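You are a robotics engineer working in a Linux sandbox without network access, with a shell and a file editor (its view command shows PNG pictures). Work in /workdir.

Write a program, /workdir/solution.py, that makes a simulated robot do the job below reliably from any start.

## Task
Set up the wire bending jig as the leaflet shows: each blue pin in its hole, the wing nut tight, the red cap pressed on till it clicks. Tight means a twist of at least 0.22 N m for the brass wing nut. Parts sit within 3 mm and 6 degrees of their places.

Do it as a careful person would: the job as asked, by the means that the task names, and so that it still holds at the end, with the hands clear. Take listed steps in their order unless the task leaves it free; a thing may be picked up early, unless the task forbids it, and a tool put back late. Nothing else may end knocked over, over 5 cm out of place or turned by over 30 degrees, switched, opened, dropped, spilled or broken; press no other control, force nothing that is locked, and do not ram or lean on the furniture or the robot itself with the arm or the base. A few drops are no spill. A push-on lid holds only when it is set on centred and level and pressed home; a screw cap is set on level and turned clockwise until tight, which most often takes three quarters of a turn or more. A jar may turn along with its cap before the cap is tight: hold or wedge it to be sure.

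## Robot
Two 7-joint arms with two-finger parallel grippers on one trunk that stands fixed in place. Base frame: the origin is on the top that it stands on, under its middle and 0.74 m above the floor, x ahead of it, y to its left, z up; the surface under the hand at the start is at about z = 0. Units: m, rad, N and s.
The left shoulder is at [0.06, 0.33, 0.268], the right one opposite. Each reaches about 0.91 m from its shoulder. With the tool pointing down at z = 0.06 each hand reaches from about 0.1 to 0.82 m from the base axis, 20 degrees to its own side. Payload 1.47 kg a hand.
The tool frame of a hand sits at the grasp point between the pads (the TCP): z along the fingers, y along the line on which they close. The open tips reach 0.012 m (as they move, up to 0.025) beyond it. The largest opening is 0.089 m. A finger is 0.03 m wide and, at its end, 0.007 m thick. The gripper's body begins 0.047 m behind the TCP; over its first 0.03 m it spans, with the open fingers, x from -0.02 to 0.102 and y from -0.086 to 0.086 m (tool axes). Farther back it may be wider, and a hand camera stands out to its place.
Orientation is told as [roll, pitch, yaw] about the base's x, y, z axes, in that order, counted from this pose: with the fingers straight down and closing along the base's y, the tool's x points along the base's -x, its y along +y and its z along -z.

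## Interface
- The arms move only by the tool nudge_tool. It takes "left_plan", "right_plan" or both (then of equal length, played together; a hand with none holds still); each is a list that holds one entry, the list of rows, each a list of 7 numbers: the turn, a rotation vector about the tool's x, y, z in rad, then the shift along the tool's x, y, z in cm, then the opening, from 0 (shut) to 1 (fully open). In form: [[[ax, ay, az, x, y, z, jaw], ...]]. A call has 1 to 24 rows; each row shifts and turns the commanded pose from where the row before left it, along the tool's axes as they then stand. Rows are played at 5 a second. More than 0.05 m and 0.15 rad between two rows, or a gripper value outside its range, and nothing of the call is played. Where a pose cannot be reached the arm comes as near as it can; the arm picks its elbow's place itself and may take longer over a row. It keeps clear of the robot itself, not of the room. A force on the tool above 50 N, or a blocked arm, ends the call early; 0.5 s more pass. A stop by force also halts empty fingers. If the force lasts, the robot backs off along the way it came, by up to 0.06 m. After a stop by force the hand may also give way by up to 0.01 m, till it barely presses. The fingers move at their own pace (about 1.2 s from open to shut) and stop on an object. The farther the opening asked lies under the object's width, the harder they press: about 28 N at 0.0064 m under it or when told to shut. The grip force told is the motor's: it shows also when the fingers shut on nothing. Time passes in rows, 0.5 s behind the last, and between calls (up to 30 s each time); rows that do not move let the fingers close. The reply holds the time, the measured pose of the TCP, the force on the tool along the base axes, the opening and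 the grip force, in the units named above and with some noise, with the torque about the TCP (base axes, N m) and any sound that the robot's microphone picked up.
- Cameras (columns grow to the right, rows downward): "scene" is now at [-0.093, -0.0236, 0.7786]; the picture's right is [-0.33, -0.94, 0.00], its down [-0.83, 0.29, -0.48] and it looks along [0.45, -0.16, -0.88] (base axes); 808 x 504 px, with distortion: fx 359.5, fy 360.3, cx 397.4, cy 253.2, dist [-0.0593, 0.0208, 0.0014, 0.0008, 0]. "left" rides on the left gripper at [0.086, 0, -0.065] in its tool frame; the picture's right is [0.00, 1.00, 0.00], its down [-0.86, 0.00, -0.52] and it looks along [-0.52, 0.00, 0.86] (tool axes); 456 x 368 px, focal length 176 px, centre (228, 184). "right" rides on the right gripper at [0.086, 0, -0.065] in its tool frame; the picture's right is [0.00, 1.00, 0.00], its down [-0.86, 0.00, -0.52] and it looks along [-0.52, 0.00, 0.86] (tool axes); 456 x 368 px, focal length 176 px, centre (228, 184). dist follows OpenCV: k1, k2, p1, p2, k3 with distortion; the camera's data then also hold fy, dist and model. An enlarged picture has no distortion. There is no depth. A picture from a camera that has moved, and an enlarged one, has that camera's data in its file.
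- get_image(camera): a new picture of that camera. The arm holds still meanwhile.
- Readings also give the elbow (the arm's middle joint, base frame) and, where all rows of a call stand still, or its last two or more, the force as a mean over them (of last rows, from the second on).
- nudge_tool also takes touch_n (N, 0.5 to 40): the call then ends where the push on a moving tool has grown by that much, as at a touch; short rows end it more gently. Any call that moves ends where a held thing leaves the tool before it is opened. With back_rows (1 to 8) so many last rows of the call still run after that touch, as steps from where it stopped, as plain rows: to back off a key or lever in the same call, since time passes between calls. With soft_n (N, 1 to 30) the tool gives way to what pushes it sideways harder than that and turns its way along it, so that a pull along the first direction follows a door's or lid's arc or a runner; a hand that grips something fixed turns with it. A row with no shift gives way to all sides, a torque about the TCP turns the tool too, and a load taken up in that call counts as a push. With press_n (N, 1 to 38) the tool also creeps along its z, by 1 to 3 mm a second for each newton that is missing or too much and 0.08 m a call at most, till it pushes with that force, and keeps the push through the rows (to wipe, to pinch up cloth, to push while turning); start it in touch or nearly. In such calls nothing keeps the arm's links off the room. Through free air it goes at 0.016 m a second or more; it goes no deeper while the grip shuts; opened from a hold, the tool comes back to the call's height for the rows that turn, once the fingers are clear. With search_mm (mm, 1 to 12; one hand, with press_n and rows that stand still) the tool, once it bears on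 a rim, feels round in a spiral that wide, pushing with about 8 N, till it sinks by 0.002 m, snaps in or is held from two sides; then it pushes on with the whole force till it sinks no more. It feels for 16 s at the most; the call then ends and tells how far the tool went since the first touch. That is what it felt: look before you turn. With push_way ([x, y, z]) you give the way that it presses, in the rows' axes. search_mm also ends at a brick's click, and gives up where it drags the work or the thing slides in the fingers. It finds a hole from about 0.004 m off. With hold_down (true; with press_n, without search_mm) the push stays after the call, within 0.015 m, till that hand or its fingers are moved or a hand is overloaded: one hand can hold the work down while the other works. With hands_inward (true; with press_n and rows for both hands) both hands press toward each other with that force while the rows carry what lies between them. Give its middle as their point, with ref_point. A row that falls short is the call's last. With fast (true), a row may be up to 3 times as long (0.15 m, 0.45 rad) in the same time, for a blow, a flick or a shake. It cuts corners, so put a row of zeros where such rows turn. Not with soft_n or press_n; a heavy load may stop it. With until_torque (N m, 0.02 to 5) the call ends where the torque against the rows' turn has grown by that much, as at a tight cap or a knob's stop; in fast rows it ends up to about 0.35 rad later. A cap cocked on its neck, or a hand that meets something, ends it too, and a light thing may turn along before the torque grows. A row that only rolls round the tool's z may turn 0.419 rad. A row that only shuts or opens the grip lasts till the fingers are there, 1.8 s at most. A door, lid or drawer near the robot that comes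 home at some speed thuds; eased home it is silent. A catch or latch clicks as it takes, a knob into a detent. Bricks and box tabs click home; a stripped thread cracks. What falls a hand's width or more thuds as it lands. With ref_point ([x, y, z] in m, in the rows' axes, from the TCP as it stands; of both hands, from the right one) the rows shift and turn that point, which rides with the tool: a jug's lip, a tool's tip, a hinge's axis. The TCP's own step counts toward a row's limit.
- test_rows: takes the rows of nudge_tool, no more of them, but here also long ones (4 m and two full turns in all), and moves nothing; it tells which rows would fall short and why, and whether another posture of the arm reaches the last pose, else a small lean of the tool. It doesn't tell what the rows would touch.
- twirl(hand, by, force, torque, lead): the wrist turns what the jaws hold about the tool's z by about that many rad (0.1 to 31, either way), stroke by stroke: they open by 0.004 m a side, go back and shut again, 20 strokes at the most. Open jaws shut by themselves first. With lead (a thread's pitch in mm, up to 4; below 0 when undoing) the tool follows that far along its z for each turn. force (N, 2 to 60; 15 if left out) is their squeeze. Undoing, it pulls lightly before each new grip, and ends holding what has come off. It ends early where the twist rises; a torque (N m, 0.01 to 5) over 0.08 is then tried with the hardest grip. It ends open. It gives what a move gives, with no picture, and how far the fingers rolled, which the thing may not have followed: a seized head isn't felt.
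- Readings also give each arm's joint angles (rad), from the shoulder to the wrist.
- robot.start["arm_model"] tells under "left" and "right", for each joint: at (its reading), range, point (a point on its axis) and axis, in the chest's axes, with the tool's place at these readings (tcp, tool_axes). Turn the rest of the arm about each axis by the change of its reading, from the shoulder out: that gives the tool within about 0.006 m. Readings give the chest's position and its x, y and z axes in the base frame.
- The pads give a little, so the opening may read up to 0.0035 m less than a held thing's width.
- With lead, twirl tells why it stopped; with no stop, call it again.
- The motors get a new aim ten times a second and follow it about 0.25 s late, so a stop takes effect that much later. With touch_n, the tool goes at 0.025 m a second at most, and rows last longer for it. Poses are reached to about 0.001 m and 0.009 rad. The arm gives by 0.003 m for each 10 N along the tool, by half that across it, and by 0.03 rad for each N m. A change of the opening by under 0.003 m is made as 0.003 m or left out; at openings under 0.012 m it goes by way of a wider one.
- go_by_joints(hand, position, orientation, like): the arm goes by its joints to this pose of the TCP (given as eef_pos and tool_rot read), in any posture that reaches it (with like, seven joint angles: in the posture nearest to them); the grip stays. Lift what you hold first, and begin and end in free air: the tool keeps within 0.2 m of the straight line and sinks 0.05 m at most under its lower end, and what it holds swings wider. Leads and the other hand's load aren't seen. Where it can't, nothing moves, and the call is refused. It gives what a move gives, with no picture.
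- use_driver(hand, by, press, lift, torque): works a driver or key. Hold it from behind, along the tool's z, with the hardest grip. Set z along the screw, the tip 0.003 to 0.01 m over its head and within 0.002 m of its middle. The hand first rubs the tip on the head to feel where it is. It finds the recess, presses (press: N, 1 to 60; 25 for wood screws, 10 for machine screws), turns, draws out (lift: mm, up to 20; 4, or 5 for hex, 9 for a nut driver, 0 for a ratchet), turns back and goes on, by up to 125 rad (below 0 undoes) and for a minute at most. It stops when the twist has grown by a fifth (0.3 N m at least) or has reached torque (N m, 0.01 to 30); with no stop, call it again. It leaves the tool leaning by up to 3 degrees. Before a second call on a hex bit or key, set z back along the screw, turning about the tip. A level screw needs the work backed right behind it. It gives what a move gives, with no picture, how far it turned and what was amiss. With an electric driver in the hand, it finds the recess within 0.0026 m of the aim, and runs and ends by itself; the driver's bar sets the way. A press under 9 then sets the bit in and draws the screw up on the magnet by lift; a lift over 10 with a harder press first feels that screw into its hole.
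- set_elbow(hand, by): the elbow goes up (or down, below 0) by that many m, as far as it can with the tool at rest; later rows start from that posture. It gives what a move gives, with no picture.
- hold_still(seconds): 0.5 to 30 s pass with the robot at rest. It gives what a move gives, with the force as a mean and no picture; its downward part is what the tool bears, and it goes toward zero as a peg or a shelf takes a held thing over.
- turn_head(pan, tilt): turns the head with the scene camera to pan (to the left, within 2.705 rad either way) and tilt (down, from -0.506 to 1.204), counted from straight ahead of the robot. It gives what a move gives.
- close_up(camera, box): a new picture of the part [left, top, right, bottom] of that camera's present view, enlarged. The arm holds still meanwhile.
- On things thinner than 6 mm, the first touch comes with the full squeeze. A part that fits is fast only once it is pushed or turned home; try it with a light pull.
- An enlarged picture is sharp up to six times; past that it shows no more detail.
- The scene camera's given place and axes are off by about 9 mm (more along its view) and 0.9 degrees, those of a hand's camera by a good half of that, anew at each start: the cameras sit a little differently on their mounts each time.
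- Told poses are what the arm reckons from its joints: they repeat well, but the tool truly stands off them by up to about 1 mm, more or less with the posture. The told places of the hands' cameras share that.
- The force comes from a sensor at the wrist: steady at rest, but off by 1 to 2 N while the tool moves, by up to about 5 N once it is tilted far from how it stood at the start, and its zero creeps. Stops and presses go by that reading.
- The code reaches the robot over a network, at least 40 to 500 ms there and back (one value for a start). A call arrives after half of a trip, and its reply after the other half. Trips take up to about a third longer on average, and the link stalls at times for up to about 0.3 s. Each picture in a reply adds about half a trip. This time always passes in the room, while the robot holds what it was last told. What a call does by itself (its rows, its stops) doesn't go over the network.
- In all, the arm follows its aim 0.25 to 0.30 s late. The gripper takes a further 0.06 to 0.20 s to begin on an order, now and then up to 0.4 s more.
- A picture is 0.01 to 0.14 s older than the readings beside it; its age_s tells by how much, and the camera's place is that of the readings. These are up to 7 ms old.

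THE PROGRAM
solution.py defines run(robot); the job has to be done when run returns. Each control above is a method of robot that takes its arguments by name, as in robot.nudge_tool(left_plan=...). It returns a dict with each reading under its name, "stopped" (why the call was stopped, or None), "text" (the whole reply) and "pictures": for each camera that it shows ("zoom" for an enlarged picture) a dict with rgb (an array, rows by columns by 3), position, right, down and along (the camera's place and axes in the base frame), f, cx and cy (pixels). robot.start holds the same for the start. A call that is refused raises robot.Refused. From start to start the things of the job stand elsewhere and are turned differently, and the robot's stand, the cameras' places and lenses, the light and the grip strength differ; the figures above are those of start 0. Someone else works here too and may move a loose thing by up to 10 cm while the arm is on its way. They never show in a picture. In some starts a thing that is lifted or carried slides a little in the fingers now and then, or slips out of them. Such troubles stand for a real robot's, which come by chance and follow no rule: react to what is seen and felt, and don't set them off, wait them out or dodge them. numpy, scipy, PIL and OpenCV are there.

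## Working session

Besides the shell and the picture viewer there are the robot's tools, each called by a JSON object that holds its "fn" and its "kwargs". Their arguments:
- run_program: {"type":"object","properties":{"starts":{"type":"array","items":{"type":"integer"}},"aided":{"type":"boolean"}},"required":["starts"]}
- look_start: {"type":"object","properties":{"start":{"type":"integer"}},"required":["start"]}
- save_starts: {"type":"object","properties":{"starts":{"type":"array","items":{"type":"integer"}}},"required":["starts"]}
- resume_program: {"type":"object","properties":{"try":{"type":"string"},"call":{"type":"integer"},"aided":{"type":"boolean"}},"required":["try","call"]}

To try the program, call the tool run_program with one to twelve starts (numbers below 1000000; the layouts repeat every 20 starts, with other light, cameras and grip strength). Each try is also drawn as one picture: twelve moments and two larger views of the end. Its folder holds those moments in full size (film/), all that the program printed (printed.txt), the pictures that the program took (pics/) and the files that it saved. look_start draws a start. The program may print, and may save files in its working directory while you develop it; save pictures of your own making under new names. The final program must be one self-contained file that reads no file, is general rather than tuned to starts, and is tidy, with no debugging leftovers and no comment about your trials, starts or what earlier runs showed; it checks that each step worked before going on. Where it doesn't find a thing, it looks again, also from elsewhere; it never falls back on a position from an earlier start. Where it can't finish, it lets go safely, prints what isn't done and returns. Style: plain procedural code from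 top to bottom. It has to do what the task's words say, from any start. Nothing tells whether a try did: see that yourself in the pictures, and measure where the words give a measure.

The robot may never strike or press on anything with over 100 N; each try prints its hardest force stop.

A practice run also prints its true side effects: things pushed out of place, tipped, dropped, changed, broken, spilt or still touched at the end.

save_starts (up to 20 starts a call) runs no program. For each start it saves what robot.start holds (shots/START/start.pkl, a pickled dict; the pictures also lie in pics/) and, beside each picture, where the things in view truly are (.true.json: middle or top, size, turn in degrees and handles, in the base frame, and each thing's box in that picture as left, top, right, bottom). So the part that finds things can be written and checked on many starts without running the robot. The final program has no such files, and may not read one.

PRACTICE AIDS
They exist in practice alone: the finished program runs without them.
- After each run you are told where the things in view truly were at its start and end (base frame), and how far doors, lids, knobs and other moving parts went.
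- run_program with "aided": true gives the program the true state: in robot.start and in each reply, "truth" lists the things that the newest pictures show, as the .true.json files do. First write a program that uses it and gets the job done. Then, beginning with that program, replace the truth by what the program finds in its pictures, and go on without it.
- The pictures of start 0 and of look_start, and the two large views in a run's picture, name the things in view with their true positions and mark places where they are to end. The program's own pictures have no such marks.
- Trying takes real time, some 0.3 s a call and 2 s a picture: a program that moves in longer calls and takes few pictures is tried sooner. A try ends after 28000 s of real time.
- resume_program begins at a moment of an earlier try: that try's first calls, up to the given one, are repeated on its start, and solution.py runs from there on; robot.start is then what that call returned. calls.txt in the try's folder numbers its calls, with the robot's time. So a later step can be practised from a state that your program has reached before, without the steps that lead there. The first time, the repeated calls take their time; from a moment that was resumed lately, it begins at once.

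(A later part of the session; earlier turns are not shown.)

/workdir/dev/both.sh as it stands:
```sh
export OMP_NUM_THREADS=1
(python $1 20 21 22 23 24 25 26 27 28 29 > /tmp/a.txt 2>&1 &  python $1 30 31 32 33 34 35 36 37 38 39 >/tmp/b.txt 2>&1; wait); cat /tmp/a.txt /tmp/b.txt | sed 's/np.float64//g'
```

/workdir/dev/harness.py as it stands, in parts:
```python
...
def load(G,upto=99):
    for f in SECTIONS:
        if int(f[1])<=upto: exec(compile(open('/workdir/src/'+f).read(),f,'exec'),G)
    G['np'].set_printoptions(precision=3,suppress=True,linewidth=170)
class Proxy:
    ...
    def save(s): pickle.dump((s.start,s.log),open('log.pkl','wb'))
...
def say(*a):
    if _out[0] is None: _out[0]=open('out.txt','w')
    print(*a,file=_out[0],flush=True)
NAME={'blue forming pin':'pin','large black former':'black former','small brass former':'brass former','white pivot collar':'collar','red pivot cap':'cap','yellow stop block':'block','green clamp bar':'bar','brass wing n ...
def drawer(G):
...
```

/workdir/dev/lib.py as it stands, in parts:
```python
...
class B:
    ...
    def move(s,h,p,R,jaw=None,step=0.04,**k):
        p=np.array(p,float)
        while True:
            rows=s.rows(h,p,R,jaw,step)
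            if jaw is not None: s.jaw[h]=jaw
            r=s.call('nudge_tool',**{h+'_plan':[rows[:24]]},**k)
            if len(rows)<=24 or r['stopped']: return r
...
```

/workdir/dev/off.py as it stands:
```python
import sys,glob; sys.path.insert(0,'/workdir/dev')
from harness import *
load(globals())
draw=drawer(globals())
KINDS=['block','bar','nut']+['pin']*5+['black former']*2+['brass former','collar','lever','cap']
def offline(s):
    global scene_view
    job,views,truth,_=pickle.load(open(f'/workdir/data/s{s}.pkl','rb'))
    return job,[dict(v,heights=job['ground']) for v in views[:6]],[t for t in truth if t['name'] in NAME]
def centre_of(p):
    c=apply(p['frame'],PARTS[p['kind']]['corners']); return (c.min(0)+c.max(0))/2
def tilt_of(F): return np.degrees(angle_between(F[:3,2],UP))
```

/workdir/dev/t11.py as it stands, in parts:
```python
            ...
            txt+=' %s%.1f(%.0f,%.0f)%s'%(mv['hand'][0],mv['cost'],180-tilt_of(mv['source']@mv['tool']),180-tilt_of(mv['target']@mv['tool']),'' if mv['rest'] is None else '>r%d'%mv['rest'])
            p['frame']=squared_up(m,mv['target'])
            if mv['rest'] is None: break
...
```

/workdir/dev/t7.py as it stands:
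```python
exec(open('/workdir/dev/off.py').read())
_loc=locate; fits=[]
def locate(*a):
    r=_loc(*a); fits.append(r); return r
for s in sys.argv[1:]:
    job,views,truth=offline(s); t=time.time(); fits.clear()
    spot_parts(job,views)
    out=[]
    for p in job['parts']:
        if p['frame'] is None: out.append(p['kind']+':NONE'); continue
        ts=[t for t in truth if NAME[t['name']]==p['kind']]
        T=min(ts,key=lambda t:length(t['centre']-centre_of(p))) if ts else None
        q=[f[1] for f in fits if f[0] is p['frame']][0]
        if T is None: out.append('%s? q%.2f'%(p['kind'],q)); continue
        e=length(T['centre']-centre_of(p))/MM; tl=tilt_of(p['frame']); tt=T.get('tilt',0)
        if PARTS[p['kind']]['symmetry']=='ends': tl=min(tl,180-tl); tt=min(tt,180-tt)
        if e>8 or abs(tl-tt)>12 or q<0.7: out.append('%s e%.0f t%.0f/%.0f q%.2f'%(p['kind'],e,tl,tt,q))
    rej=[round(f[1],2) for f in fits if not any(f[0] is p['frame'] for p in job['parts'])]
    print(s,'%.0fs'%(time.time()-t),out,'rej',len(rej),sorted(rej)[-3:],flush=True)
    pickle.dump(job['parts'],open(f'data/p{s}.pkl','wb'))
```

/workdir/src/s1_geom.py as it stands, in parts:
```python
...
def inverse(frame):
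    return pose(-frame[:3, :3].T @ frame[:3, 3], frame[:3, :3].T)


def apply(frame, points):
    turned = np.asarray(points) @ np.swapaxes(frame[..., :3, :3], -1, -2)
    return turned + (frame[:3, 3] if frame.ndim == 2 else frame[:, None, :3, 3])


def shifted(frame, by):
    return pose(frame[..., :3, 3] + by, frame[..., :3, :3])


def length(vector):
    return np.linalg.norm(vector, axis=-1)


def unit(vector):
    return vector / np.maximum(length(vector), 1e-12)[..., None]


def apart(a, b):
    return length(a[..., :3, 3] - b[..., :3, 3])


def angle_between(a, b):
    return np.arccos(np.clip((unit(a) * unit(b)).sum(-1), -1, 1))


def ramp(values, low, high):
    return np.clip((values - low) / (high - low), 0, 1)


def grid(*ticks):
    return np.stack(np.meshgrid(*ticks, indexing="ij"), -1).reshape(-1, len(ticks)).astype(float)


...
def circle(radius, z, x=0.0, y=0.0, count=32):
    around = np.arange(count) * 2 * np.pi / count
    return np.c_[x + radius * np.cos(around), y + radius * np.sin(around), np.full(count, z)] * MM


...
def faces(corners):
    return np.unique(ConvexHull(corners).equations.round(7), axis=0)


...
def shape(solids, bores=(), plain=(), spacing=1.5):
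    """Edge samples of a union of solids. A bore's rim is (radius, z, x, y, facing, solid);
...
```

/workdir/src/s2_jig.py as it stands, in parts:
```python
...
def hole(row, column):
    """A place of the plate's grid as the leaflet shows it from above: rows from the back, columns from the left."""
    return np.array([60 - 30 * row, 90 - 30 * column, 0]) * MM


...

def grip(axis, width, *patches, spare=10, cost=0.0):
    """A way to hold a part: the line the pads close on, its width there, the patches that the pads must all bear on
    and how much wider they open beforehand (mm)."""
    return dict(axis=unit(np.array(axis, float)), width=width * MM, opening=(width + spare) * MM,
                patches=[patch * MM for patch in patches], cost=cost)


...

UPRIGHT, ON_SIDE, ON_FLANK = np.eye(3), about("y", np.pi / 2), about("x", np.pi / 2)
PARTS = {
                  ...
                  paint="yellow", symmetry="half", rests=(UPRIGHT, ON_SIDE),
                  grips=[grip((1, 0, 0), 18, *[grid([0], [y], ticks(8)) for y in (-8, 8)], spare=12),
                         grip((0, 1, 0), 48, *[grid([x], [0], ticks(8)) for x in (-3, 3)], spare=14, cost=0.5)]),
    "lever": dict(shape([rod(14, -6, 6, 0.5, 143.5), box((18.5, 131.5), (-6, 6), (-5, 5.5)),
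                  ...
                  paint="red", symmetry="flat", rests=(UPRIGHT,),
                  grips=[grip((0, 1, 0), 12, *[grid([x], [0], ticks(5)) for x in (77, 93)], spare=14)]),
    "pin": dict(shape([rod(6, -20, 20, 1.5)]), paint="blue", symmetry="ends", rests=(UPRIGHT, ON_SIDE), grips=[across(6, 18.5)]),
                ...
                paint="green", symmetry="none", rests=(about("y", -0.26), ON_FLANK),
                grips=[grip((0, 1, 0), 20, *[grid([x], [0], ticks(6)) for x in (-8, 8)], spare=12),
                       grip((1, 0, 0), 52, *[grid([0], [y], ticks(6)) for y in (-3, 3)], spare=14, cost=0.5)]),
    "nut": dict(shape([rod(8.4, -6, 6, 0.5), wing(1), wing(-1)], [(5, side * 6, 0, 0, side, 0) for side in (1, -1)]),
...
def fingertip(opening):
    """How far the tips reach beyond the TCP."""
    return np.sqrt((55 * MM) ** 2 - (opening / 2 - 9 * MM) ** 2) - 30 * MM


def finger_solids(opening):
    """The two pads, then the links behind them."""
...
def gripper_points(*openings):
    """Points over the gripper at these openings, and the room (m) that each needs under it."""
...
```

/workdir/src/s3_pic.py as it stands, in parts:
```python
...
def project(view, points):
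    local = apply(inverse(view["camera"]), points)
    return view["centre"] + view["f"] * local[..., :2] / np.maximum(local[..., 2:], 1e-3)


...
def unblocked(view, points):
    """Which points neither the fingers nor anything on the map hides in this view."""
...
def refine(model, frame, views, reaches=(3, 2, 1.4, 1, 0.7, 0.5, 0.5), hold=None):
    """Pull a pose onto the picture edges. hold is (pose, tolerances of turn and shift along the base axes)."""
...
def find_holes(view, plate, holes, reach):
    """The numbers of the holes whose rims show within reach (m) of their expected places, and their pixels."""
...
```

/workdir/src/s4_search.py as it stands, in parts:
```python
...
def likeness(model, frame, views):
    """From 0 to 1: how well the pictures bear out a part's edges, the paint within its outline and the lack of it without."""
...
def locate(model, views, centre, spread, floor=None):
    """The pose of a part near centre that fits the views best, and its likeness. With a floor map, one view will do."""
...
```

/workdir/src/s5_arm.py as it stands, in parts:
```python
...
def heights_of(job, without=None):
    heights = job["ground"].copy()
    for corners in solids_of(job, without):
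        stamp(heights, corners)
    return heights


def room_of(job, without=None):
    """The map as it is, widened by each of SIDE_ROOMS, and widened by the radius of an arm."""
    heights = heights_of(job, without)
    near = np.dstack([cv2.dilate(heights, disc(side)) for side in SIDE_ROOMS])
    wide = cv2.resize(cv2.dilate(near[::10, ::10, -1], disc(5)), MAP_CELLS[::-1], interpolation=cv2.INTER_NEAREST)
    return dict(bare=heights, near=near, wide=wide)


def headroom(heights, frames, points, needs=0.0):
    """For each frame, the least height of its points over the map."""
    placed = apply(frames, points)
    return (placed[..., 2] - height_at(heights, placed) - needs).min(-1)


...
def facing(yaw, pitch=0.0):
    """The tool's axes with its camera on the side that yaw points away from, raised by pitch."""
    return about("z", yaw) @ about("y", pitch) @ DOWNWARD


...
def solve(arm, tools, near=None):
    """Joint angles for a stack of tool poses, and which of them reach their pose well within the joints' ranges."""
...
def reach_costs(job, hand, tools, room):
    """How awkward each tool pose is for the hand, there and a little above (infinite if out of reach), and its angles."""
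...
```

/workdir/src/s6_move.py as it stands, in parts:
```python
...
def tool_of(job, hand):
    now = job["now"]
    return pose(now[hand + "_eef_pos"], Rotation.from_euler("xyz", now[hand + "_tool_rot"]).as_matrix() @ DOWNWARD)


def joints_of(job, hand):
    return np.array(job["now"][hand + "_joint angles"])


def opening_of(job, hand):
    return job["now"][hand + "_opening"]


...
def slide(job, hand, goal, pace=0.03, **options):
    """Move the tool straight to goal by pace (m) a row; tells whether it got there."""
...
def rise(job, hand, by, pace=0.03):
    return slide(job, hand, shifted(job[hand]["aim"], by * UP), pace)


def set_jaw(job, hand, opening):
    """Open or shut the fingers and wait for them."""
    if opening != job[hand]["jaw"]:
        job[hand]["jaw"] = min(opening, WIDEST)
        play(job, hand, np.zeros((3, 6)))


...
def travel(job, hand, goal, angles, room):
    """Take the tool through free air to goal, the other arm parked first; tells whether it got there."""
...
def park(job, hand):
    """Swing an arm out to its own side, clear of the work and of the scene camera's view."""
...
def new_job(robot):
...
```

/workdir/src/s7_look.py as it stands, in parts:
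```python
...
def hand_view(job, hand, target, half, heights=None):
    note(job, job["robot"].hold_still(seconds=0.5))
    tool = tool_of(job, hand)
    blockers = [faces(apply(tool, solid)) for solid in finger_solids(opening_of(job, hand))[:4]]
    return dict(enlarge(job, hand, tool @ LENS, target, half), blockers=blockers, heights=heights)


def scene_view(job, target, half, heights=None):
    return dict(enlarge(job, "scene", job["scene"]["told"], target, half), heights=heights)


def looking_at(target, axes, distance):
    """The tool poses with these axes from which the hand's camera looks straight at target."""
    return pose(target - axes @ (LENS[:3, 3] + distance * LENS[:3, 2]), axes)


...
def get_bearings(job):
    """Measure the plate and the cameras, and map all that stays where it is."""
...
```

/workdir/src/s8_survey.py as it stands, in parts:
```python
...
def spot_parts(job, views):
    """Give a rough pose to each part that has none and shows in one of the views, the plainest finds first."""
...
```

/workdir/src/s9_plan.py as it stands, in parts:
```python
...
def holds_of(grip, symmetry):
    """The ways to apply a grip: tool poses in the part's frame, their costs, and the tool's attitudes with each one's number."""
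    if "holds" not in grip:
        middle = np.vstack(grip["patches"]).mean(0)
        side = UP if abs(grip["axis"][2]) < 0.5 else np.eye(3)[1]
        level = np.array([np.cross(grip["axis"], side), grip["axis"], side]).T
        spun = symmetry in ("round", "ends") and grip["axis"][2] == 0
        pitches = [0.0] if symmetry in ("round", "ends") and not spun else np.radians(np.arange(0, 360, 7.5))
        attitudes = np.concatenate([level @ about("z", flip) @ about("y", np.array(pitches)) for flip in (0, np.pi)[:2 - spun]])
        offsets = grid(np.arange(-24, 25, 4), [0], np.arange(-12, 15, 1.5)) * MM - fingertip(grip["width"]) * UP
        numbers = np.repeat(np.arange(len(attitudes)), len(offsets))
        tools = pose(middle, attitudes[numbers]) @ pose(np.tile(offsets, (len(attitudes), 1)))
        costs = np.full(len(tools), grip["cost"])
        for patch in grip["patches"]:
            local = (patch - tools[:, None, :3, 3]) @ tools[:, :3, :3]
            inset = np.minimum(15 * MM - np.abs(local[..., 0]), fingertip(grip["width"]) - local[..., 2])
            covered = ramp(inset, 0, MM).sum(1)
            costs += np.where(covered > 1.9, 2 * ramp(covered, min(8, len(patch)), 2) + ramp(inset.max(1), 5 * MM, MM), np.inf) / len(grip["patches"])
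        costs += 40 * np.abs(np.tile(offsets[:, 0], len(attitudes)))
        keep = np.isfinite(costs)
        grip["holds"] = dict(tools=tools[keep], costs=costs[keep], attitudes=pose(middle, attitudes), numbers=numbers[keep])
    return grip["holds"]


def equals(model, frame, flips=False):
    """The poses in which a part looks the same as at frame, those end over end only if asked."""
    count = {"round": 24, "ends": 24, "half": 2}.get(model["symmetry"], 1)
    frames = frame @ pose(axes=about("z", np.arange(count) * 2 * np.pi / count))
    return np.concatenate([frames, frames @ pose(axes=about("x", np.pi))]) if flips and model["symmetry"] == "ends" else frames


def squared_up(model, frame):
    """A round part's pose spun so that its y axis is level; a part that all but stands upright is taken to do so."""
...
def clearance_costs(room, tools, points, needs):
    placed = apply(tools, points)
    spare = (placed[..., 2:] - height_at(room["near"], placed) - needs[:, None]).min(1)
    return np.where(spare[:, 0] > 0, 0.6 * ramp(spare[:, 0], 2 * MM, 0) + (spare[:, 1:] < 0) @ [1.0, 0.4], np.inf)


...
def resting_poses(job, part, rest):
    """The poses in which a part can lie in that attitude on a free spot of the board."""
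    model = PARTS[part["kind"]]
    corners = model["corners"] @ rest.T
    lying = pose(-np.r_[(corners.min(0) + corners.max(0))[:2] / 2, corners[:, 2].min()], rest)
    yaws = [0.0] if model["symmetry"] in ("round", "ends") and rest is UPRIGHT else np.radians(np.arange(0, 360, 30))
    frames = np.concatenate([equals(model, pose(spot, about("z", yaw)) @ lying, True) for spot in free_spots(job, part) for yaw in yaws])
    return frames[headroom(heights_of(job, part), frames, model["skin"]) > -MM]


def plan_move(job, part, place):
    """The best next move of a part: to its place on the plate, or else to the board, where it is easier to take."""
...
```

View /workdir/start0/pics/000_scene.png

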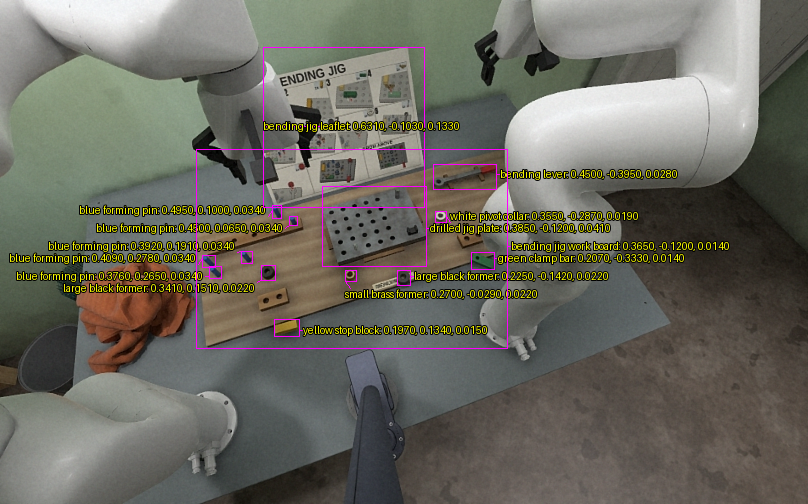

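```bash
cd /workdir; sh dev/both.sh dev/t7.py | cut -c1-200; python dev/t12.py 22 1; python dev/t12.py 22 2; ls pics | head -50
```

```text
20 10s ['black former e9 t15/0 q0.42'] rej 12 [(0.42), (0.62), (0.68)]
21 9s ['nut e1 t91/90 q0.62', 'brass former e0 t0/0 q0.67'] rej 9 [(0.4), (0.53), (0.71)]
22 8s ['bar e9 t90/90 q0.86'] rej 6 [(0.45), (0.7), (0.7)]
23 6s ['pin e4 t75/90 q0.81', 'pin e3 t13/0 q0.84', 'pin e4 t17/0 q0.85'] rej 2 [(0.46), (0.71)]
24 10s ['block e9 t90/0 q0.73'] rej 14 [(0.65), (0.68), (0.73)]
25 6s ['pin e3 t12/0 q0.87'] rej 3 [(0.28), (0.43), (0.43)]
26 9s ['black former e1 t2/0 q0.67'] rej 10 [(0.39), (0.61), (0.69)]
27 8s [] rej 5 [(0.27), (0.29), (0.4)]
28 11s ['pin:NONE', 'black former e10 t27/0 q0.57'] rej 14 [(0.47), (0.48), (0.59)]
29 7s ['block e4 t14/0 q0.79', 'bar e8 t32/36 q0.88'] rej 4 [(0.41), (0.55), (0.68)]
30 8s ['block e10 t29/0 q0.76'] rej 5 [(0.24), (0.34), (0.42)]
31 12s ['brass former e1 t1/0 q0.66'] rej 16 [(0.41), (0.73), (0.74)]
32 6s [] rej 1 [(0.33)]
33 9s [] rej 6 [(0.37), (0.41), (0.64)]
34 11s ['brass former e1 t1/0 q0.69', 'black former e692 t59/0 q0.52', 'lever e8 t1/0 q0.93'] rej 15 [(0.47), (0.47), (0.67)]
35 9s ['nut e12 t89/90 q0.66'] rej 7 [(0.36), (0.49), (0.69)]
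36 8s [] rej 4 [(0.36), (0.36), (0.72)]
37 6s [] rej 2 [(0.44), (0.63)]
38 7s [] rej 3 [(0.22), (0.3), (0.48)]
39 7s ['bar e10 t164/15 q0.85'] rej 3 [(0.33), (0.47), (0.69)]
bar [[-0.202 -0.001  0.979  0.178]
 [ 0.979  0.004  0.202 -0.218]
 [-0.004  1.     0.001  0.024]
 [ 0.     0.     0.     1.   ]] low 0.0138072321359584 -0.00014276744978931888
0.02 src none
0.02 goal 3352 1204 1204 103 lean (np.float64(-30.0), np.float64(30.0)) [(103, np.float64(-30.0), np.float64(30.0)), (103, np.float64(-30.0), np.float64(30.0))]
0.02 rest 3352 28512 3000 990 lean (np.float64(-38.0), np.float64(60.0)) [(778, np.float64(-38.0), np.float64(60.0)), (752, np.float64(-38.0), np.float64(60.0))]
0.052000000000000005 src 6292 2234 2234 301 lean (np.float64(-45.0), np.float64(60.0)) [(208, np.float64(-37.0), np.float64(60.0)), (46, np.float64(-37.0), np.float64(30.0))]
0.052000000000000005 goal 6292 2216 2216 314 lean (np.float64(-45.0), np.float64(60.0)) [(298, np.float64(-45.0), np.float64(60.0)), (298, np.float64(-45.0), np.float64(60.0))]
0.052000000000000005 rest 6292 53184 3000 243 lean (np.float64(-40.0), np.float64(61.0)) [(175, np.float64(-40.0), np.float64(61.0)), (181, np.float64(-40.0), np.float64(61.0))]
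nut [[ 1.     0.029  0.002  0.141]
 [-0.002 -0.01   1.    -0.196]
 [ 0.029 -1.    -0.01   0.008]
 [ 0.     0.     0.     1.   ]] low -0.0003513536580394619 -0.0003513536580394619
0.017 src none
0.017 goal 7904 5548 3000 578 lean (np.float64(-52.0), np.float64(60.0)) [(546, np.float64(-45.0), np.float64(60.0)), (546, np.float64(-45.0), np.float64(60.0))]
0.017 rest 7904 133152 3000 410 lean (np.float64(-38.0), np.float64(60.0)) [(332, np.float64(-38.0), np.float64(60.0)), (304, np.float64(-38.0), np.float64(60.0))]
0.04 src 7740 5480 3000 0 lean  
0.04 goal 7740 5316 3000 2520 lean (np.float64(-60.0), np.float64(60.0)) [(2520, np.float64(-60.0), np.float64(60.0)), (2511, np.float64(-60.0), np.float64(60.0))]
0.04 rest 7740 127584 3000 1412 lean (np.float64(-38.0), np.float64(60.0)) [(1098, np.float64(-38.0), np.float64(60.0)), (1059, np.float64(-38.0), np.float64(60.0))]
0.012 src 8708 6644 3000 587 lean (np.float64(-39.0), np.float64(66.0)) [(345, np.float64(-28.0), np.float64(66.0)), (66, np.float64(-28.0), np.float64(43.0))]
0.012 goal none
0.012 rest none
a.png
b.png
c.png
dim_bar.png
dim_blackformer.png
dim_block.png
dim_brassformer.png
dim_cap.png
dim_collar.png
dim_nut.png
dim_pin.png
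leaf.png
leaf3.png
leafs.png
m0.png
m1.png
m2.png
m3.png
m4.png
t.png
tiles.png
```

```bash
cd /workdir; python - <<'E'
import re
p='src/s2_jig.py'; s=open(p).read()
a=s.index('def grip('); b=s.index('UPRIGHT, ON_SIDE')
s=s[:a]+'''def grip(axis, width, patch, spare=10, cost=0.0):
    """A way to hold a part: the line the pads close on, its width there, the points that they can bear on
    and how much wider they open beforehand (mm)."""
    return dict(axis=unit(np.array(axis, float)), width=width * MM, opening=(width + spare) * MM, patch=patch * MM, cost=cost)


def ticks(half, middle=0.0):
    return middle + np.linspace(-half, half, int(half) + 1)


def across(radius, half):
    return grip((0, 1, 0), 2 * radius, grid([0], [0], ticks(half)))


def by_faces(radius, height):
    return grip((0, 0, 1), height, circle(radius, 0, count=24) / MM, cost=1.0)


'''+s[b:]
s=s.replace("grip((1, 0, 0), 18, *[grid([0], [y], ticks(8)) for y in (-8, 8)], spare=12)","grip((1, 0, 0), 18, grid([0], ticks(12), ticks(8)), spare=12)")
s=s.replace("grip((0, 1, 0), 48, *[grid([x], [0], ticks(8)) for x in (-3, 3)], spare=14, cost=0.5)","grip((0, 1, 0), 48, grid(ticks(8), [0], ticks(8)), spare=14, cost=0.5)")
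s=s.replace("grip((0, 1, 0), 12, *[grid([x], [0], ticks(5)) for x in (77, 93)], spare=14)","grip((0, 1, 0), 12, grid(ticks(12, 85), [0], ticks(5)), spare=14)")
s=s.replace("grip((0, 1, 0), 20, *[grid([x], [0], ticks(6)) for x in (-8, 8)], spare=12)","grip((0, 1, 0), 20, grid(ticks(12), [0], ticks(6)), spare=12)")
s=s.replace("grip((1, 0, 0), 52, *[grid([0], [y], ticks(6)) for y in (-3, 3)], spare=14, cost=0.5)","grip((1, 0, 0), 52, grid([0], ticks(9), ticks(6)), spare=14, cost=0.5)")
open(p,'w').write(s)
p='src/s9_plan.py'; s=open(p).read()
s=s.replace('middle = np.vstack(grip["patches"]).mean(0)','middle = grip["patch"].mean(0)')
a=s.index('        costs = np.full(len(tools), grip["cost"])'); b=s.index('        keep = np.isfinite(costs)')
s=s[:a]+'''        local = (grip["patch"] - tools[:, None, :3, 3]) @ tools[:, :3, :3]
        inset = np.minimum(15 * MM - np.abs(local[..., 0]), fingertip(grip["width"]) - local[..., 2])
        share = ramp(inset, 0, MM) / np.maximum(ramp(inset, 0, MM).sum(1, keepdims=True), 1e-9)
        centre = share @ (grip["patch"] - middle)
        extent = np.sqrt(np.maximum(share @ length(grip["patch"] - middle) ** 2 - length(centre) ** 2, 0))
        costs = (grip["cost"] + 2 * ramp(extent, 4.5 * MM, MM) + 1.5 * ramp(inset.max(1), 7 * MM, 2 * MM)
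                 + 30 * length(centre) + 40 * np.abs(np.tile(offsets[:, 0], len(attitudes))))
'''+s[b:].replace('keep = np.isfinite(costs)','keep = (extent > MM) & (inset.max(1) > 3 * MM)')
s=s.replace('''    return frames[headroom(heights_of(job, part), frames, model["skin"]) > -MM]''','''    return shifted(frames[headroom(heights_of(job, part), frames, model["skin"]) > -MM], 4 * MM * UP)''')
s=s.replace('"""The poses in which a part can lie in that attitude on a free spot of the board."""','"""The poses in that attitude, just over a free spot of the board, at which a part can be let go."""')
open(p,'w').write(s)
p='dev/t11.py'; s=open(p).read()
s=s.replace("p['frame']=squared_up(m,mv['target'])","p['frame']=squared_up(m,shifted(mv['target'],-0.004*UP))")
open(p,'w').write(s)
E
python dev/t11.py 22; sh dev/both.sh dev/t11.py
```

```text
22 block0 l2.0(30,30) 1s | bar90 r7.4(37,52) 1s | nut91 r4.3(28,30)>r1 FAIL 4s | pin0 l0.3(0,0) 0s | pin0 l0.7(0,0) 0s | pin0 l0.3(0,0) 0s | pin0 l0.3(0,0) 0s | pin0 l0.4(8,8) 0s | black0 l0.9(0,0) 0s | brass0 r1.4(0,0) 1s | black0 r1.2(0,0) 1s | colla0 r2.3(0,0) 1s | lever0 r0.0(0,0) 0s | cap0 r1.7(7,7) 1s
20 bar10 r3.2(33,38) 1s | nut79 l13.0(23,45)>r1 l5.2(30,60)>r0 l2.9(0,0) 4s
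21 bar90 r4.7(37,38)>r1 l10.9(30,61)>r0 r1.1(0,15) 2s | nut91 FAIL 1s
22 bar90 r7.4(37,52) 1s | nut91 r4.3(28,30)>r1 FAIL 4s
23 block96 FAIL 1s | nut90 r3.9(3,15)>r1 r7.0(30,60)>r0 r3.0(0,0) 5s | pin75 l6.1(45,30) 1s
24 block90 FAIL 2s | nut75 l10.1(23,45)>r1 l6.5(30,60)>r0 r3.0(0,0) 4s | pin48 r5.2(3,45)>r0 r0.7(0,0) 2s | black90 l1.4(23,22)>r1 l5.8(30,60) 2s
25 bar89 r6.0(36,52) 0s | nut89 r10.6(37,38)>r1 r6.2(30,60)>r0 r2.8(0,0) 3s | colla0 r2.5(0,0) 1s | cap179 r5.9(31,60)>r1 r7.9(45,45) 2s
26 bar15 l6.5(23,22) 1s | nut90 l4.5(14,15)>r1 l5.3(52,38)>r0 l2.8(0,0) 3s
27 nut90 r6.1(53,38)>r0 r3.0(0,0) 1s
28 block91 l2.6(29,30)>r1 r6.3(30,60) 2s | bar15 r1.0(23,23)>r0 r1.0(0,15) 1s | nut92 l4.2(5,8)>r1 r7.1(30,60)>r0 r3.0(0,0) 3s | pin70 r3.8(27,7)>r1 l6.0(52,38)>r0 l0.4(0,0) 6s
29 bar32 l3.3(4,30) 0s | nut91 l2.4(1,0)>r1 l5.9(60,30)>r0 l2.8(0,0) 3s | pin88 l5.4(28,60)>r0 l0.5(0,0) 1s
30 nut91 r2.2(7,8)>r1 l6.5(30,60)>r0 r3.0(0,0) 2s | pin85 l1.2(2,7)>r1 r6.7(52,38)>r0 r0.7(0,0) 5s
31 bar15 l2.9(1,15) 0s | nut90 l6.0(22,22)>r1 r6.2(30,60)>r0 r2.8(0,0) 2s
32 nut83 l6.0(9,30)>r1 l5.8(52,38)>r0 l2.8(0,0) 4s | brass0 l2.7(0,0) 2s
33 nut92 r4.8(28,30)>r1 l6.5(30,60)>r0 r3.0(0,0) 2s | pin70 l3.0(12,7)>r1 l5.8(52,38)>r0 l0.4(0,0) 5s
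34 nut75 FAIL 2s | pin60 l3.9(37,22) 1s | black59 r2.8(21,38) 1s
35 bar6 l5.6(17,15) 1s | nut89 r7.6(44,30)>r1 r5.5(52,38)>r0 r2.8(0,0) 2s | pin81 r4.3(21,60)>r0 l0.8(0,0) 3s
36 nut90 r6.5(30,60)>r0 r2.8(0,0) 2s
37 bar15 r1.4(31,30)>r0 r1.0(0,15) 1s | nut90 r6.2(37,52)>r0 r3.0(0,0) 2s | pin70 l3.1(5,15)>r1 FAIL 6s | black42 r6.5(3,45) 1s | brass0 l2.7(22,22) 2s | colla0 l2.9(0,0) 1s | cap179 r5.8(30,60)>r1 r6.5(60,30) 2s
38 bar14 l4.7(9,22) 1s | nut88 r4.6(8,30)>r1 r5.7(60,30)>r0 r3.0(0,0) 3s | colla0 r4.2(22,22) 2s
39 bar164 r5.1(51,38)>r1 l7.0(38,52) 1s | nut126 FAIL 1s | brass0 l3.0(30,30) 1s | black36 r3.6(9,45) 1s
```

```bash
cd /workdir; cd src; i=1; for f in s1_geom s2_jig s3_pic s4_search s5_arm s6_move s7_look s8_survey s9_plan; do git mv 2>/dev/null; mv $f.py s$(printf %02d $i)_${f#s?_}.py; i=$((i+1)); done; cd ..; 
sed -i 's/if int(f\[1\])<=upto/if int(f[1:3])<=upto/' dev/harness.py
cat >> src/s08_survey.py <<'E'


def loose_parts(job):
    return [part for part in job["parts"] if part["frame"] is not None and not part["done"]]


def survey(job):
    """Look the bench over from the head: forget the parts that have left their places and find the missing ones."""
    for hand in HANDS:
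        park(job, hand)
    views = [scene_view(job, apply(job["plate"], [x, y, -0.03]), 0.25, job["ground"]) for x in (-0.13, 0.1) for y in (0.4, 0, -0.38)]
    for part in loose_parts(job):
        model = PARTS[part["kind"]]
        view = min(views, key=lambda view: length(project(view, part["frame"][:3, 3]) - view["centre"] * 0 - np.array(view["tones"].shape[1::-1]) / 2))
        if likeness(model, refine(model, part["frame"], [view], (3, 2, 1), hold=(part["frame"], [0.1] * 3 + [3 * MM] * 3)), [view]) < DOUBTFUL:
            part["frame"] = None
    spot_parts(job, views)


def viewpoints(job, target, distance, room, heights, points):
    """Ways to look at target, each a cost, a hand, a tool pose and joint angles; hidden points make one dearer."""
    axes = np.concatenate([facing(np.radians(np.arange(0, 360, 30)), pitch) for pitch in (-0.2, 0.1, 0.5)])
    tools, ways = looking_at(target, axes, distance), []
    hidden = np.array([1 - unblocked(dict(camera=tool @ LENS, blockers=[], heights=heights), points).mean() for tool in tools])
    clear = headroom(room["near"][..., -1], tools, gripper_points(WIDEST)[0]) > 0.02
    for hand in HANDS:
        costs, angles = reach_costs(job, hand, tools, room)
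        costs += 6 * hidden + 0.7 * job[hand]["parked"]
        ways += [(costs[k], hand, tools[k], angles[k]) for k in np.flatnonzero(np.isfinite(costs) & clear)]
    return ways


def close_views(job, part, count=2):
    """Pictures of a part from a hand's camera, from directions well apart."""
    model, target = PARTS[part["kind"]], part["frame"][:3, 3]
    room, heights, views = room_of(job), heights_of(job, part), []
    points = apply(part["frame"], model["skin"])
    points = points[points[:, 2] >= np.median(points[:, 2])] + 3 * MM * UP
    half = max(0.075, 1.3 * model["radius"])
    ways = viewpoints(job, target, 0.19 if half < 0.1 else 0.26, room, heights, points)

    def price(way):
        sight = (way[2] @ LENS)[:3, 2]
        alike = sum(ramp(angle_between(sight, target - view["camera"][:3, 3]), 1.1, 0.3) for view in views)
        return way[0] + 5 * alike + 0.7 * job[way[1]]["parked"] + 0.1 * np.abs(way[3] - joints_of(job, way[1])).max()

    for _ in range(min(count + 4, len(ways))):
        _, hand, tool, angles = ways.pop(min(range(len(ways)), key=lambda k: price(ways[k])))
        if len(views) < count and travel(job, hand, tool, angles, room):
            set_jaw(job, hand, WIDEST)
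            views.append(hand_view(job, hand, target, half, heights))
    return views


def inspect(job, part):
    """Measure a part and its neighbours from close by; tells whether it is there."""
    views = close_views(job, part)
    if len(views) < 2:
        return False
    for other in sorted(loose_parts(job), key=lambda other: apart(other["frame"], part["frame"]))[::-1]:
        model = PARTS[other["kind"]]
        if apart(other["frame"], part["frame"]) < 0.06:
            heights = heights_of(job, other)
            frame, fit = locate(model, [dict(view, heights=heights) for view in views], other["frame"][:3, 3], 0.016)
            if fit > 0.5:
                other["frame"] = squared_up(model, frame)
    if fit <= 0.5:
        job["mirages"].append((part["kind"], part["frame"]))
        part["frame"] = None
    return fit > 0.5
E
sed -i 's/ - view\["centre"\] \* 0 - / - /' src/s08_survey.py
cat > src/s10_handle.py <<'E'


# ---------------------------------------------------------------- picking up and setting down

def holding(job, hand):
    return abs(opening_of(job, hand) - job[hand]["grip"]["width"] + 1.5 * MM) < 4 * MM


def let_go(job, hand):
    """Open the fingers a little and lift them clear."""
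    arm = job[hand]
    set_jaw(job, hand, arm["grip"]["opening"])
    if arm["held"] is not None:
        arm["held"]["frame"], arm["held"] = tool_of(job, hand) @ arm["hold"], None
    rise(job, hand, 0.05, 0.01)


def pick(job, part, move):
    """Take a part as planned after a last look at it; tells whether the hand has it."""
    hand, model = move["hand"], PARTS[part["kind"]]
    arm, room = job[hand], room_of(job)
    hover = shifted(move["source"] @ move["tool"], 0.055 * UP)
    if not travel(job, hand, hover, solve(arm, hover[None])[0][0], room):
        return False
    view = hand_view(job, hand, part["frame"][:3, 3] if model["radius"] < 0.1 else apply(part["frame"], [0.065, 0, 0]),
                     min(model["radius"] + 0.025, 0.12), heights_of(job, part))
    seen = refine(model, move["source"], [view], hold=(move["source"], [0.03, 0.03, 0.05, 2 * MM, 2 * MM, 0.7 * MM]))
    if likeness(model, seen, [view]) < 0.45 or apart(seen, move["source"]) > 4 * MM:
        return False
    goal = shifted(move["source"] @ move["tool"], seen[:3, 3] - move["source"][:3, 3])
    arm["grip"] = move["grip"]
    set_jaw(job, hand, arm["grip"]["opening"])
    if slide(job, hand, shifted(goal, 0.045 * UP)):
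        slide(job, hand, goal, 0.005, touch_n=6)
    if apart(tool_of(job, hand), goal) < 2.5 * MM:
        set_jaw(job, hand, 0.0)
        if holding(job, hand):
            arm["held"], arm["hold"] = part, inverse(goal) @ shifted(move["source"], seen[:3, 3] - move["source"][:3, 3])
            part["frame"] = None
            return rise(job, hand, 0.055, 0.01) and holding(job, hand)
    job["refused"].append((hand, goal))
    let_go(job, hand)
    return False


def check_hold(job, hand):
    """Measure how the part lies in the fingers; tells whether it shows there."""
    arm = job[hand]
    model = PARTS[arm["held"]["kind"]]
    middle = arm["hold"][:3, 3] if model["radius"] < 0.1 else apply(arm["hold"], [0.1, 0, 0])
    view = hand_view(job, hand, apply(tool_of(job, hand), middle), min(model["radius"] + 0.012, 0.1))
    view = dict(view, camera=LENS @ arm["mount"], blockers=[faces(solid) for solid in finger_solids(arm["grip"]["width"])[:4]])
    seen = refine(model, arm["hold"], [view], hold=(arm["hold"], [0.01, 0.05, 0.01, 1.5 * MM, 0.3 * MM, MM]))
    fit = likeness(model, seen, [view])
    if fit > 0.4:
        arm["hold"] = seen
    return fit > 0.4


def plate_shift(job, hand, target):
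    """How far the plate stands off its mapped pose, as the hand sees it in its present posture."""
    view = hand_view(job, hand, (target + apply(job["plate"], hole(2, 2))) / 2, 0.12, heights_of(job))
    numbers, pixels = find_holes(view, job["plate"], HOLES, 3.5 * MM)
    if len(numbers) < 5:
        return np.zeros(3)
    holes = apply(job["plate"], HOLES[numbers])
    return least_squares(lambda shift: np.r_[(project(view, holes + shift) - pixels).ravel(), shift * 200], np.zeros(3),
                         loss="soft_l1", f_scale=0.3, x_scale=MM).x


def carry(job, hand, targets, height):
    """Take the held part to that height over the handiest of targets, which is returned."""
    arm, room = job[hand], room_of(job)
    tools = targets @ inverse(arm["hold"])
    lean = angle_between(tools[:, :3, 2], -UP)
    fine = np.flatnonzero(lean < STEEPEST + 0.15)
    if not len(fine):
        return None
    costs = reach_costs(job, hand, tools[fine], room)[0] + lean[fine] ** 2
    costs += clearance_costs(room, shifted(tools[fine], 2 * MM * UP), *gripper_points(arm["grip"]["width"], arm["grip"]["opening"]))
    for k in fine[np.argsort(costs)[:min(3, np.isfinite(costs).sum())]]:
        hover = shifted(tools[k], height * UP)
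        if holding(job, hand) and travel(job, hand, hover, solve(arm, hover[None])[0][0], room):
            return targets[k]
    return None


def set_down(job, hand, rest):
    """Put the held part on the board in that attitude; tells whether it could."""
    arm = job[hand]
    part = arm["held"]
    target = carry(job, hand, resting_poses(job, part, rest), 0.04)
    if target is None:
        return False
    check_hold(job, hand)
    slide(job, hand, shifted(target @ inverse(arm["hold"]), -5 * MM * UP), 0.005, touch_n=4)
    let_go(job, hand)
    return True


def insert(job, hand, place):
    """Lower the held part into its place on the plate; tells whether it went home."""
    arm = job[hand]
    model = PARTS[arm["held"]["kind"]]
    target = carry(job, hand, equals(model, job["plate"] @ place, True), 0.055)
    if target is None or not check_hold(job, hand):
        return False
    goal = shifted(target, plate_shift(job, hand, target[:3, 3])) @ inverse(arm["hold"])
    slide(job, hand, shifted(goal, 0.04 * UP))
    slide(job, hand, shifted(goal, -3 * MM * UP), 0.003, touch_n=10)
    return tool_of(job, hand)[2, 3] - goal[2, 3] < 4 * MM
E
cat > solution.py <<'E'
import sys; sys.path.insert(0,'/workdir/dev')
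from harness import *
load(globals())
exec(open('/workdir/dev/trace.py').read())
def run(robot):
    robot=Proxy(robot); job=new_job(robot); JOB[0]=job
    try:
        get_bearings(job); survey(job)
        for name,kind,place in STEPS:
            if kind in('nut','cap'): continue
            for attempt in range(4):
                ps=[p for p in loose_parts(job) if p['kind']==kind]
                if not ps: survey(job); continue
                p=ps[0]
                if not inspect(job,p): continue
                mv=plan_move(job,p,place)
                if not mv: break
                h=mv['hand']
                if not pick(job,p,mv): continue
                check_hold(job,h)
                if mv['rest'] is not None:
                    set_down(job,h,PARTS[kind]['rests'][mv['rest']]); p['rest']=mv['rest']; continue
                ok=insert(job,h,place)
                say('  at',(inverse(job['plate']@place)@tool_of(job,h)@job[h]['hold'])[:3,3]/MM,job['now'][h+'_contact_force'])
                let_go(job,h)
                hand_view(job,h,apply(job['plate'],place[:3,3]),0.06)
                say('  truth',truth_near(kind,apply(job['plate'],place[:3,3])))
                if ok: p['done']=True; p['frame']=job['plate']@place; break
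        for h in HANDS: park(job,h)
    finally:
        robot.save()
E
cat > dev/trace.py <<'E'
# wraps functions of the program with logging
JOB=[None]; _draw=drawer(globals()); _n=[0]; _depth=[0]
def calls(): return len(JOB[0]['robot'].log)
def last_truth():
    for n,k,r in JOB[0]['robot'].log[::-1]:
        if isinstance(r,dict) and r.get('truth'): return r['truth']
    return []
def truth_near(kind,at):
    ts=[t for t in last_truth() if NAME.get(t['name'])==kind]
    if not ts: return None
    t=min(ts,key=lambda t:length(np.array(t['centre'])-at)); return ((np.array(t['centre'])-at)/MM).round(1),'tilt',t.get('tilt',0),'turn',t.get('turn')
def centre(kind,F):
    c=apply(F,PARTS[kind]['corners']); return (c.min(0)+c.max(0))/2
def tilt_of(F): return np.degrees(angle_between(F[:3,2],UP))
def shot(tag,model,frames,views):
    ims=[]
    for v in views:
        im=None
        for F,c in zip(frames,((255,0,255),(0,255,0))): im=_draw(model,F,v,1,im,c)
        ims.append(im)
    cv2.imwrite('d%03d_%s.jpg'%(calls(),tag.replace(' ','_')),np.hstack(ims)[...,::-1])
def kind_of(model): return next((k for k,m in PARTS.items() if m is model),'?')
def wrap(name,after):
    f=globals()[name]
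    def g(*a,**k):
        t=time.time(); _depth[0]+=1
        try: r=f(*a,**k)
        finally: _depth[0]-=1
        m=after(r,*a,**k)
        if m is not None: say('#%d'%calls(),' '*_depth[0]+name,m,'%.0fs'%(time.time()-t) if time.time()-t>5 else '')
        return r
    globals()[name]=g
def _lik(r,model,frame,views):
    who=sys._getframe(2).f_code.co_name
    if who in('spot_parts','survey') or (who=='locate' and len(views)==1): return None
    shot(who+'_'+kind_of(model),model,[frame],views); return '%s %s %.2f'%(who,kind_of(model),r)
wrap('likeness',_lik)
wrap('survey',lambda r,job:[p['kind'] for p in job['parts'] if p['frame'] is None])
wrap('inspect',lambda r,job,p:(p['kind'],r) if not r else '%s at %s tilt %.0f truth %s'%(p['kind'],p['frame'][:3,3].round(3),tilt_of(p['frame']),truth_near(p['kind'],centre(p['kind'],p['frame']))))
wrap('plan_move',lambda m,job,p,*a:'FAIL' if not m else '%s w%.0f cost %.1f lean %.0f,%.0f rest %s'%(m['hand'],m['grip']['width']/MM,m['cost'],180-tilt_of(m['source']@m['tool']),180-tilt_of(m['target']@m['tool']),m['rest']))
wrap('pick',lambda r,job,p,m:'%s open %.1f grip %.0f hold %s'%(r,opening_of(job,m['hand'])/MM,job['now'][m['hand']+'_gripper_force'],(job[m['hand']]['hold'][:3,3]/MM).round(1) if r else ''))
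def _hold(r,job,h,*a):
    a=job[h]
    if a['held'] is None: return r
    F=tool_of(job,h)@a['hold']; return '%s hold %s tilt %.1f truth %s'%(r,(a['hold'][:3,3]/MM).round(1),tilt_of(F),truth_near(a['held']['kind'],centre(a['held']['kind'],F)))
wrap('check_hold',_hold)
wrap('plate_shift',lambda r,*a:(r/MM).round(1))
wrap('travel',lambda r,job,h,*a:None if r else h+' failed')
wrap('carry',lambda r,*a:None if r is not None else 'failed')
for _f in ('insert','set_down'): wrap(_f,lambda r,*a:r)
E
python - <<'E'
import pickle
job,views,truth,_=pickle.load(open('/workdir/data/s22.pkl','rb')); print(truth[2]); print(truth[-1])
E
```

```text
{'name': 'blue forming pin', 'centre': [0.332, 0.445, 0.034], 'size': [0.012, 0.012, 0.04], 'yaw': -156.0, 'tilt': 0, 'foot_top_z': [0.014, 0.054]}
{'name': 'bending jig leaflet', 'centre': [0.595, 0.03, 0.133], 'size': [0.42, 0.193, 0.265], 'yaw': -90.0, 'tilt': 0, 'foot_top_z': [0.0, 0.265]}
```

```bash
cd /workdir; sed -i "s/'turn',t.get('turn')/'yaw',t.get('yaw')/" dev/trace.py
```

```text
(no output)
```

{"fn": "run_program", "kwargs": {"starts": [7], "aided": true}}

```text
start 7: the program ran to its end; ended at 990 s after 523 calls; force stops 0; side effects: none; picture: runs/017_start7/film.png
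truly, at the start (base frame, m): blue forming pin middle [0.412, 0.291, 0.034], turned 50.0 degrees; blue forming pin middle [0.42, 0.402, 0.034], turned 37.0 degrees; blue forming pin middle [0.527, 0.393, 0.02], turned -59.0 degrees; blue forming pin middle [0.526, 0.015, 0.02], turned 80.0 degrees; blue forming pin middle [0.507, 0.059, 0.034], turned 135.0 degrees; large black former middle [0.313, 0.366, 0.022], turned 25.0 degrees; large black former middle [0.329, 0.277, 0.022], turned -22.0 degrees; small brass former middle [0.178, 0.15, 0.008], turned -156.0 degrees; yellow stop block middle [0.24, 0.349, 0.03], turned 43.0 degrees; green clamp bar middle [0.205, -0.19, 0.014], turned -144.0 degrees; white pivot collar middle [0.236, -0.131, 0.019], turned -23.0 degrees; bending lever middle [0.45, -0.245, 0.028], turned 0.0 degrees; brass wing nut middle [0.249, -0.267, 0.022], turned 10.0 degrees; red pivot cap middle [0.352, -0.204, 0.022], turned -119.0 degrees; drilled jig plate middle [0.385, 0.03, 0.041], turned -90.0 degrees; bending jig work board middle [0.365, 0.03, 0.014], turned -90.0 degrees
truly, at the end (base frame, m): blue forming pin middle [0.385, 0.0, 0.04], turned -178.0 degrees; blue forming pin middle [0.355, 0.03, 0.04], turned -36.0 degrees; blue forming pin middle [0.445, 0.06, 0.04], turned -35.0 degrees; blue forming pin middle [0.415, 0.09, 0.04], turned -113.0 degrees; blue forming pin middle [0.415, 0.031, 0.04], turned 168.0 degrees; large black former middle [0.415, 0.031, 0.044], turned 121.0 degrees; large black former middle [0.414, 0.031, 0.06], turned 119.0 degrees; small brass former middle [0.385, 0.001, 0.044], turned -123.0 degrees; yellow stop block middle [0.4, 0.12, 0.039], turned 90.0 degrees; green clamp bar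 middle [0.325, 0.077, 0.038], turned -90.0 degrees; bending lever middle [0.36, -0.05, 0.052], turned -90.0 degrees; brass wing nut middle [0.252, -0.267, 0.022], turned 10.0 degrees; red pivot cap middle [0.352, -0.204, 0.022], turned -119.0 degrees
```

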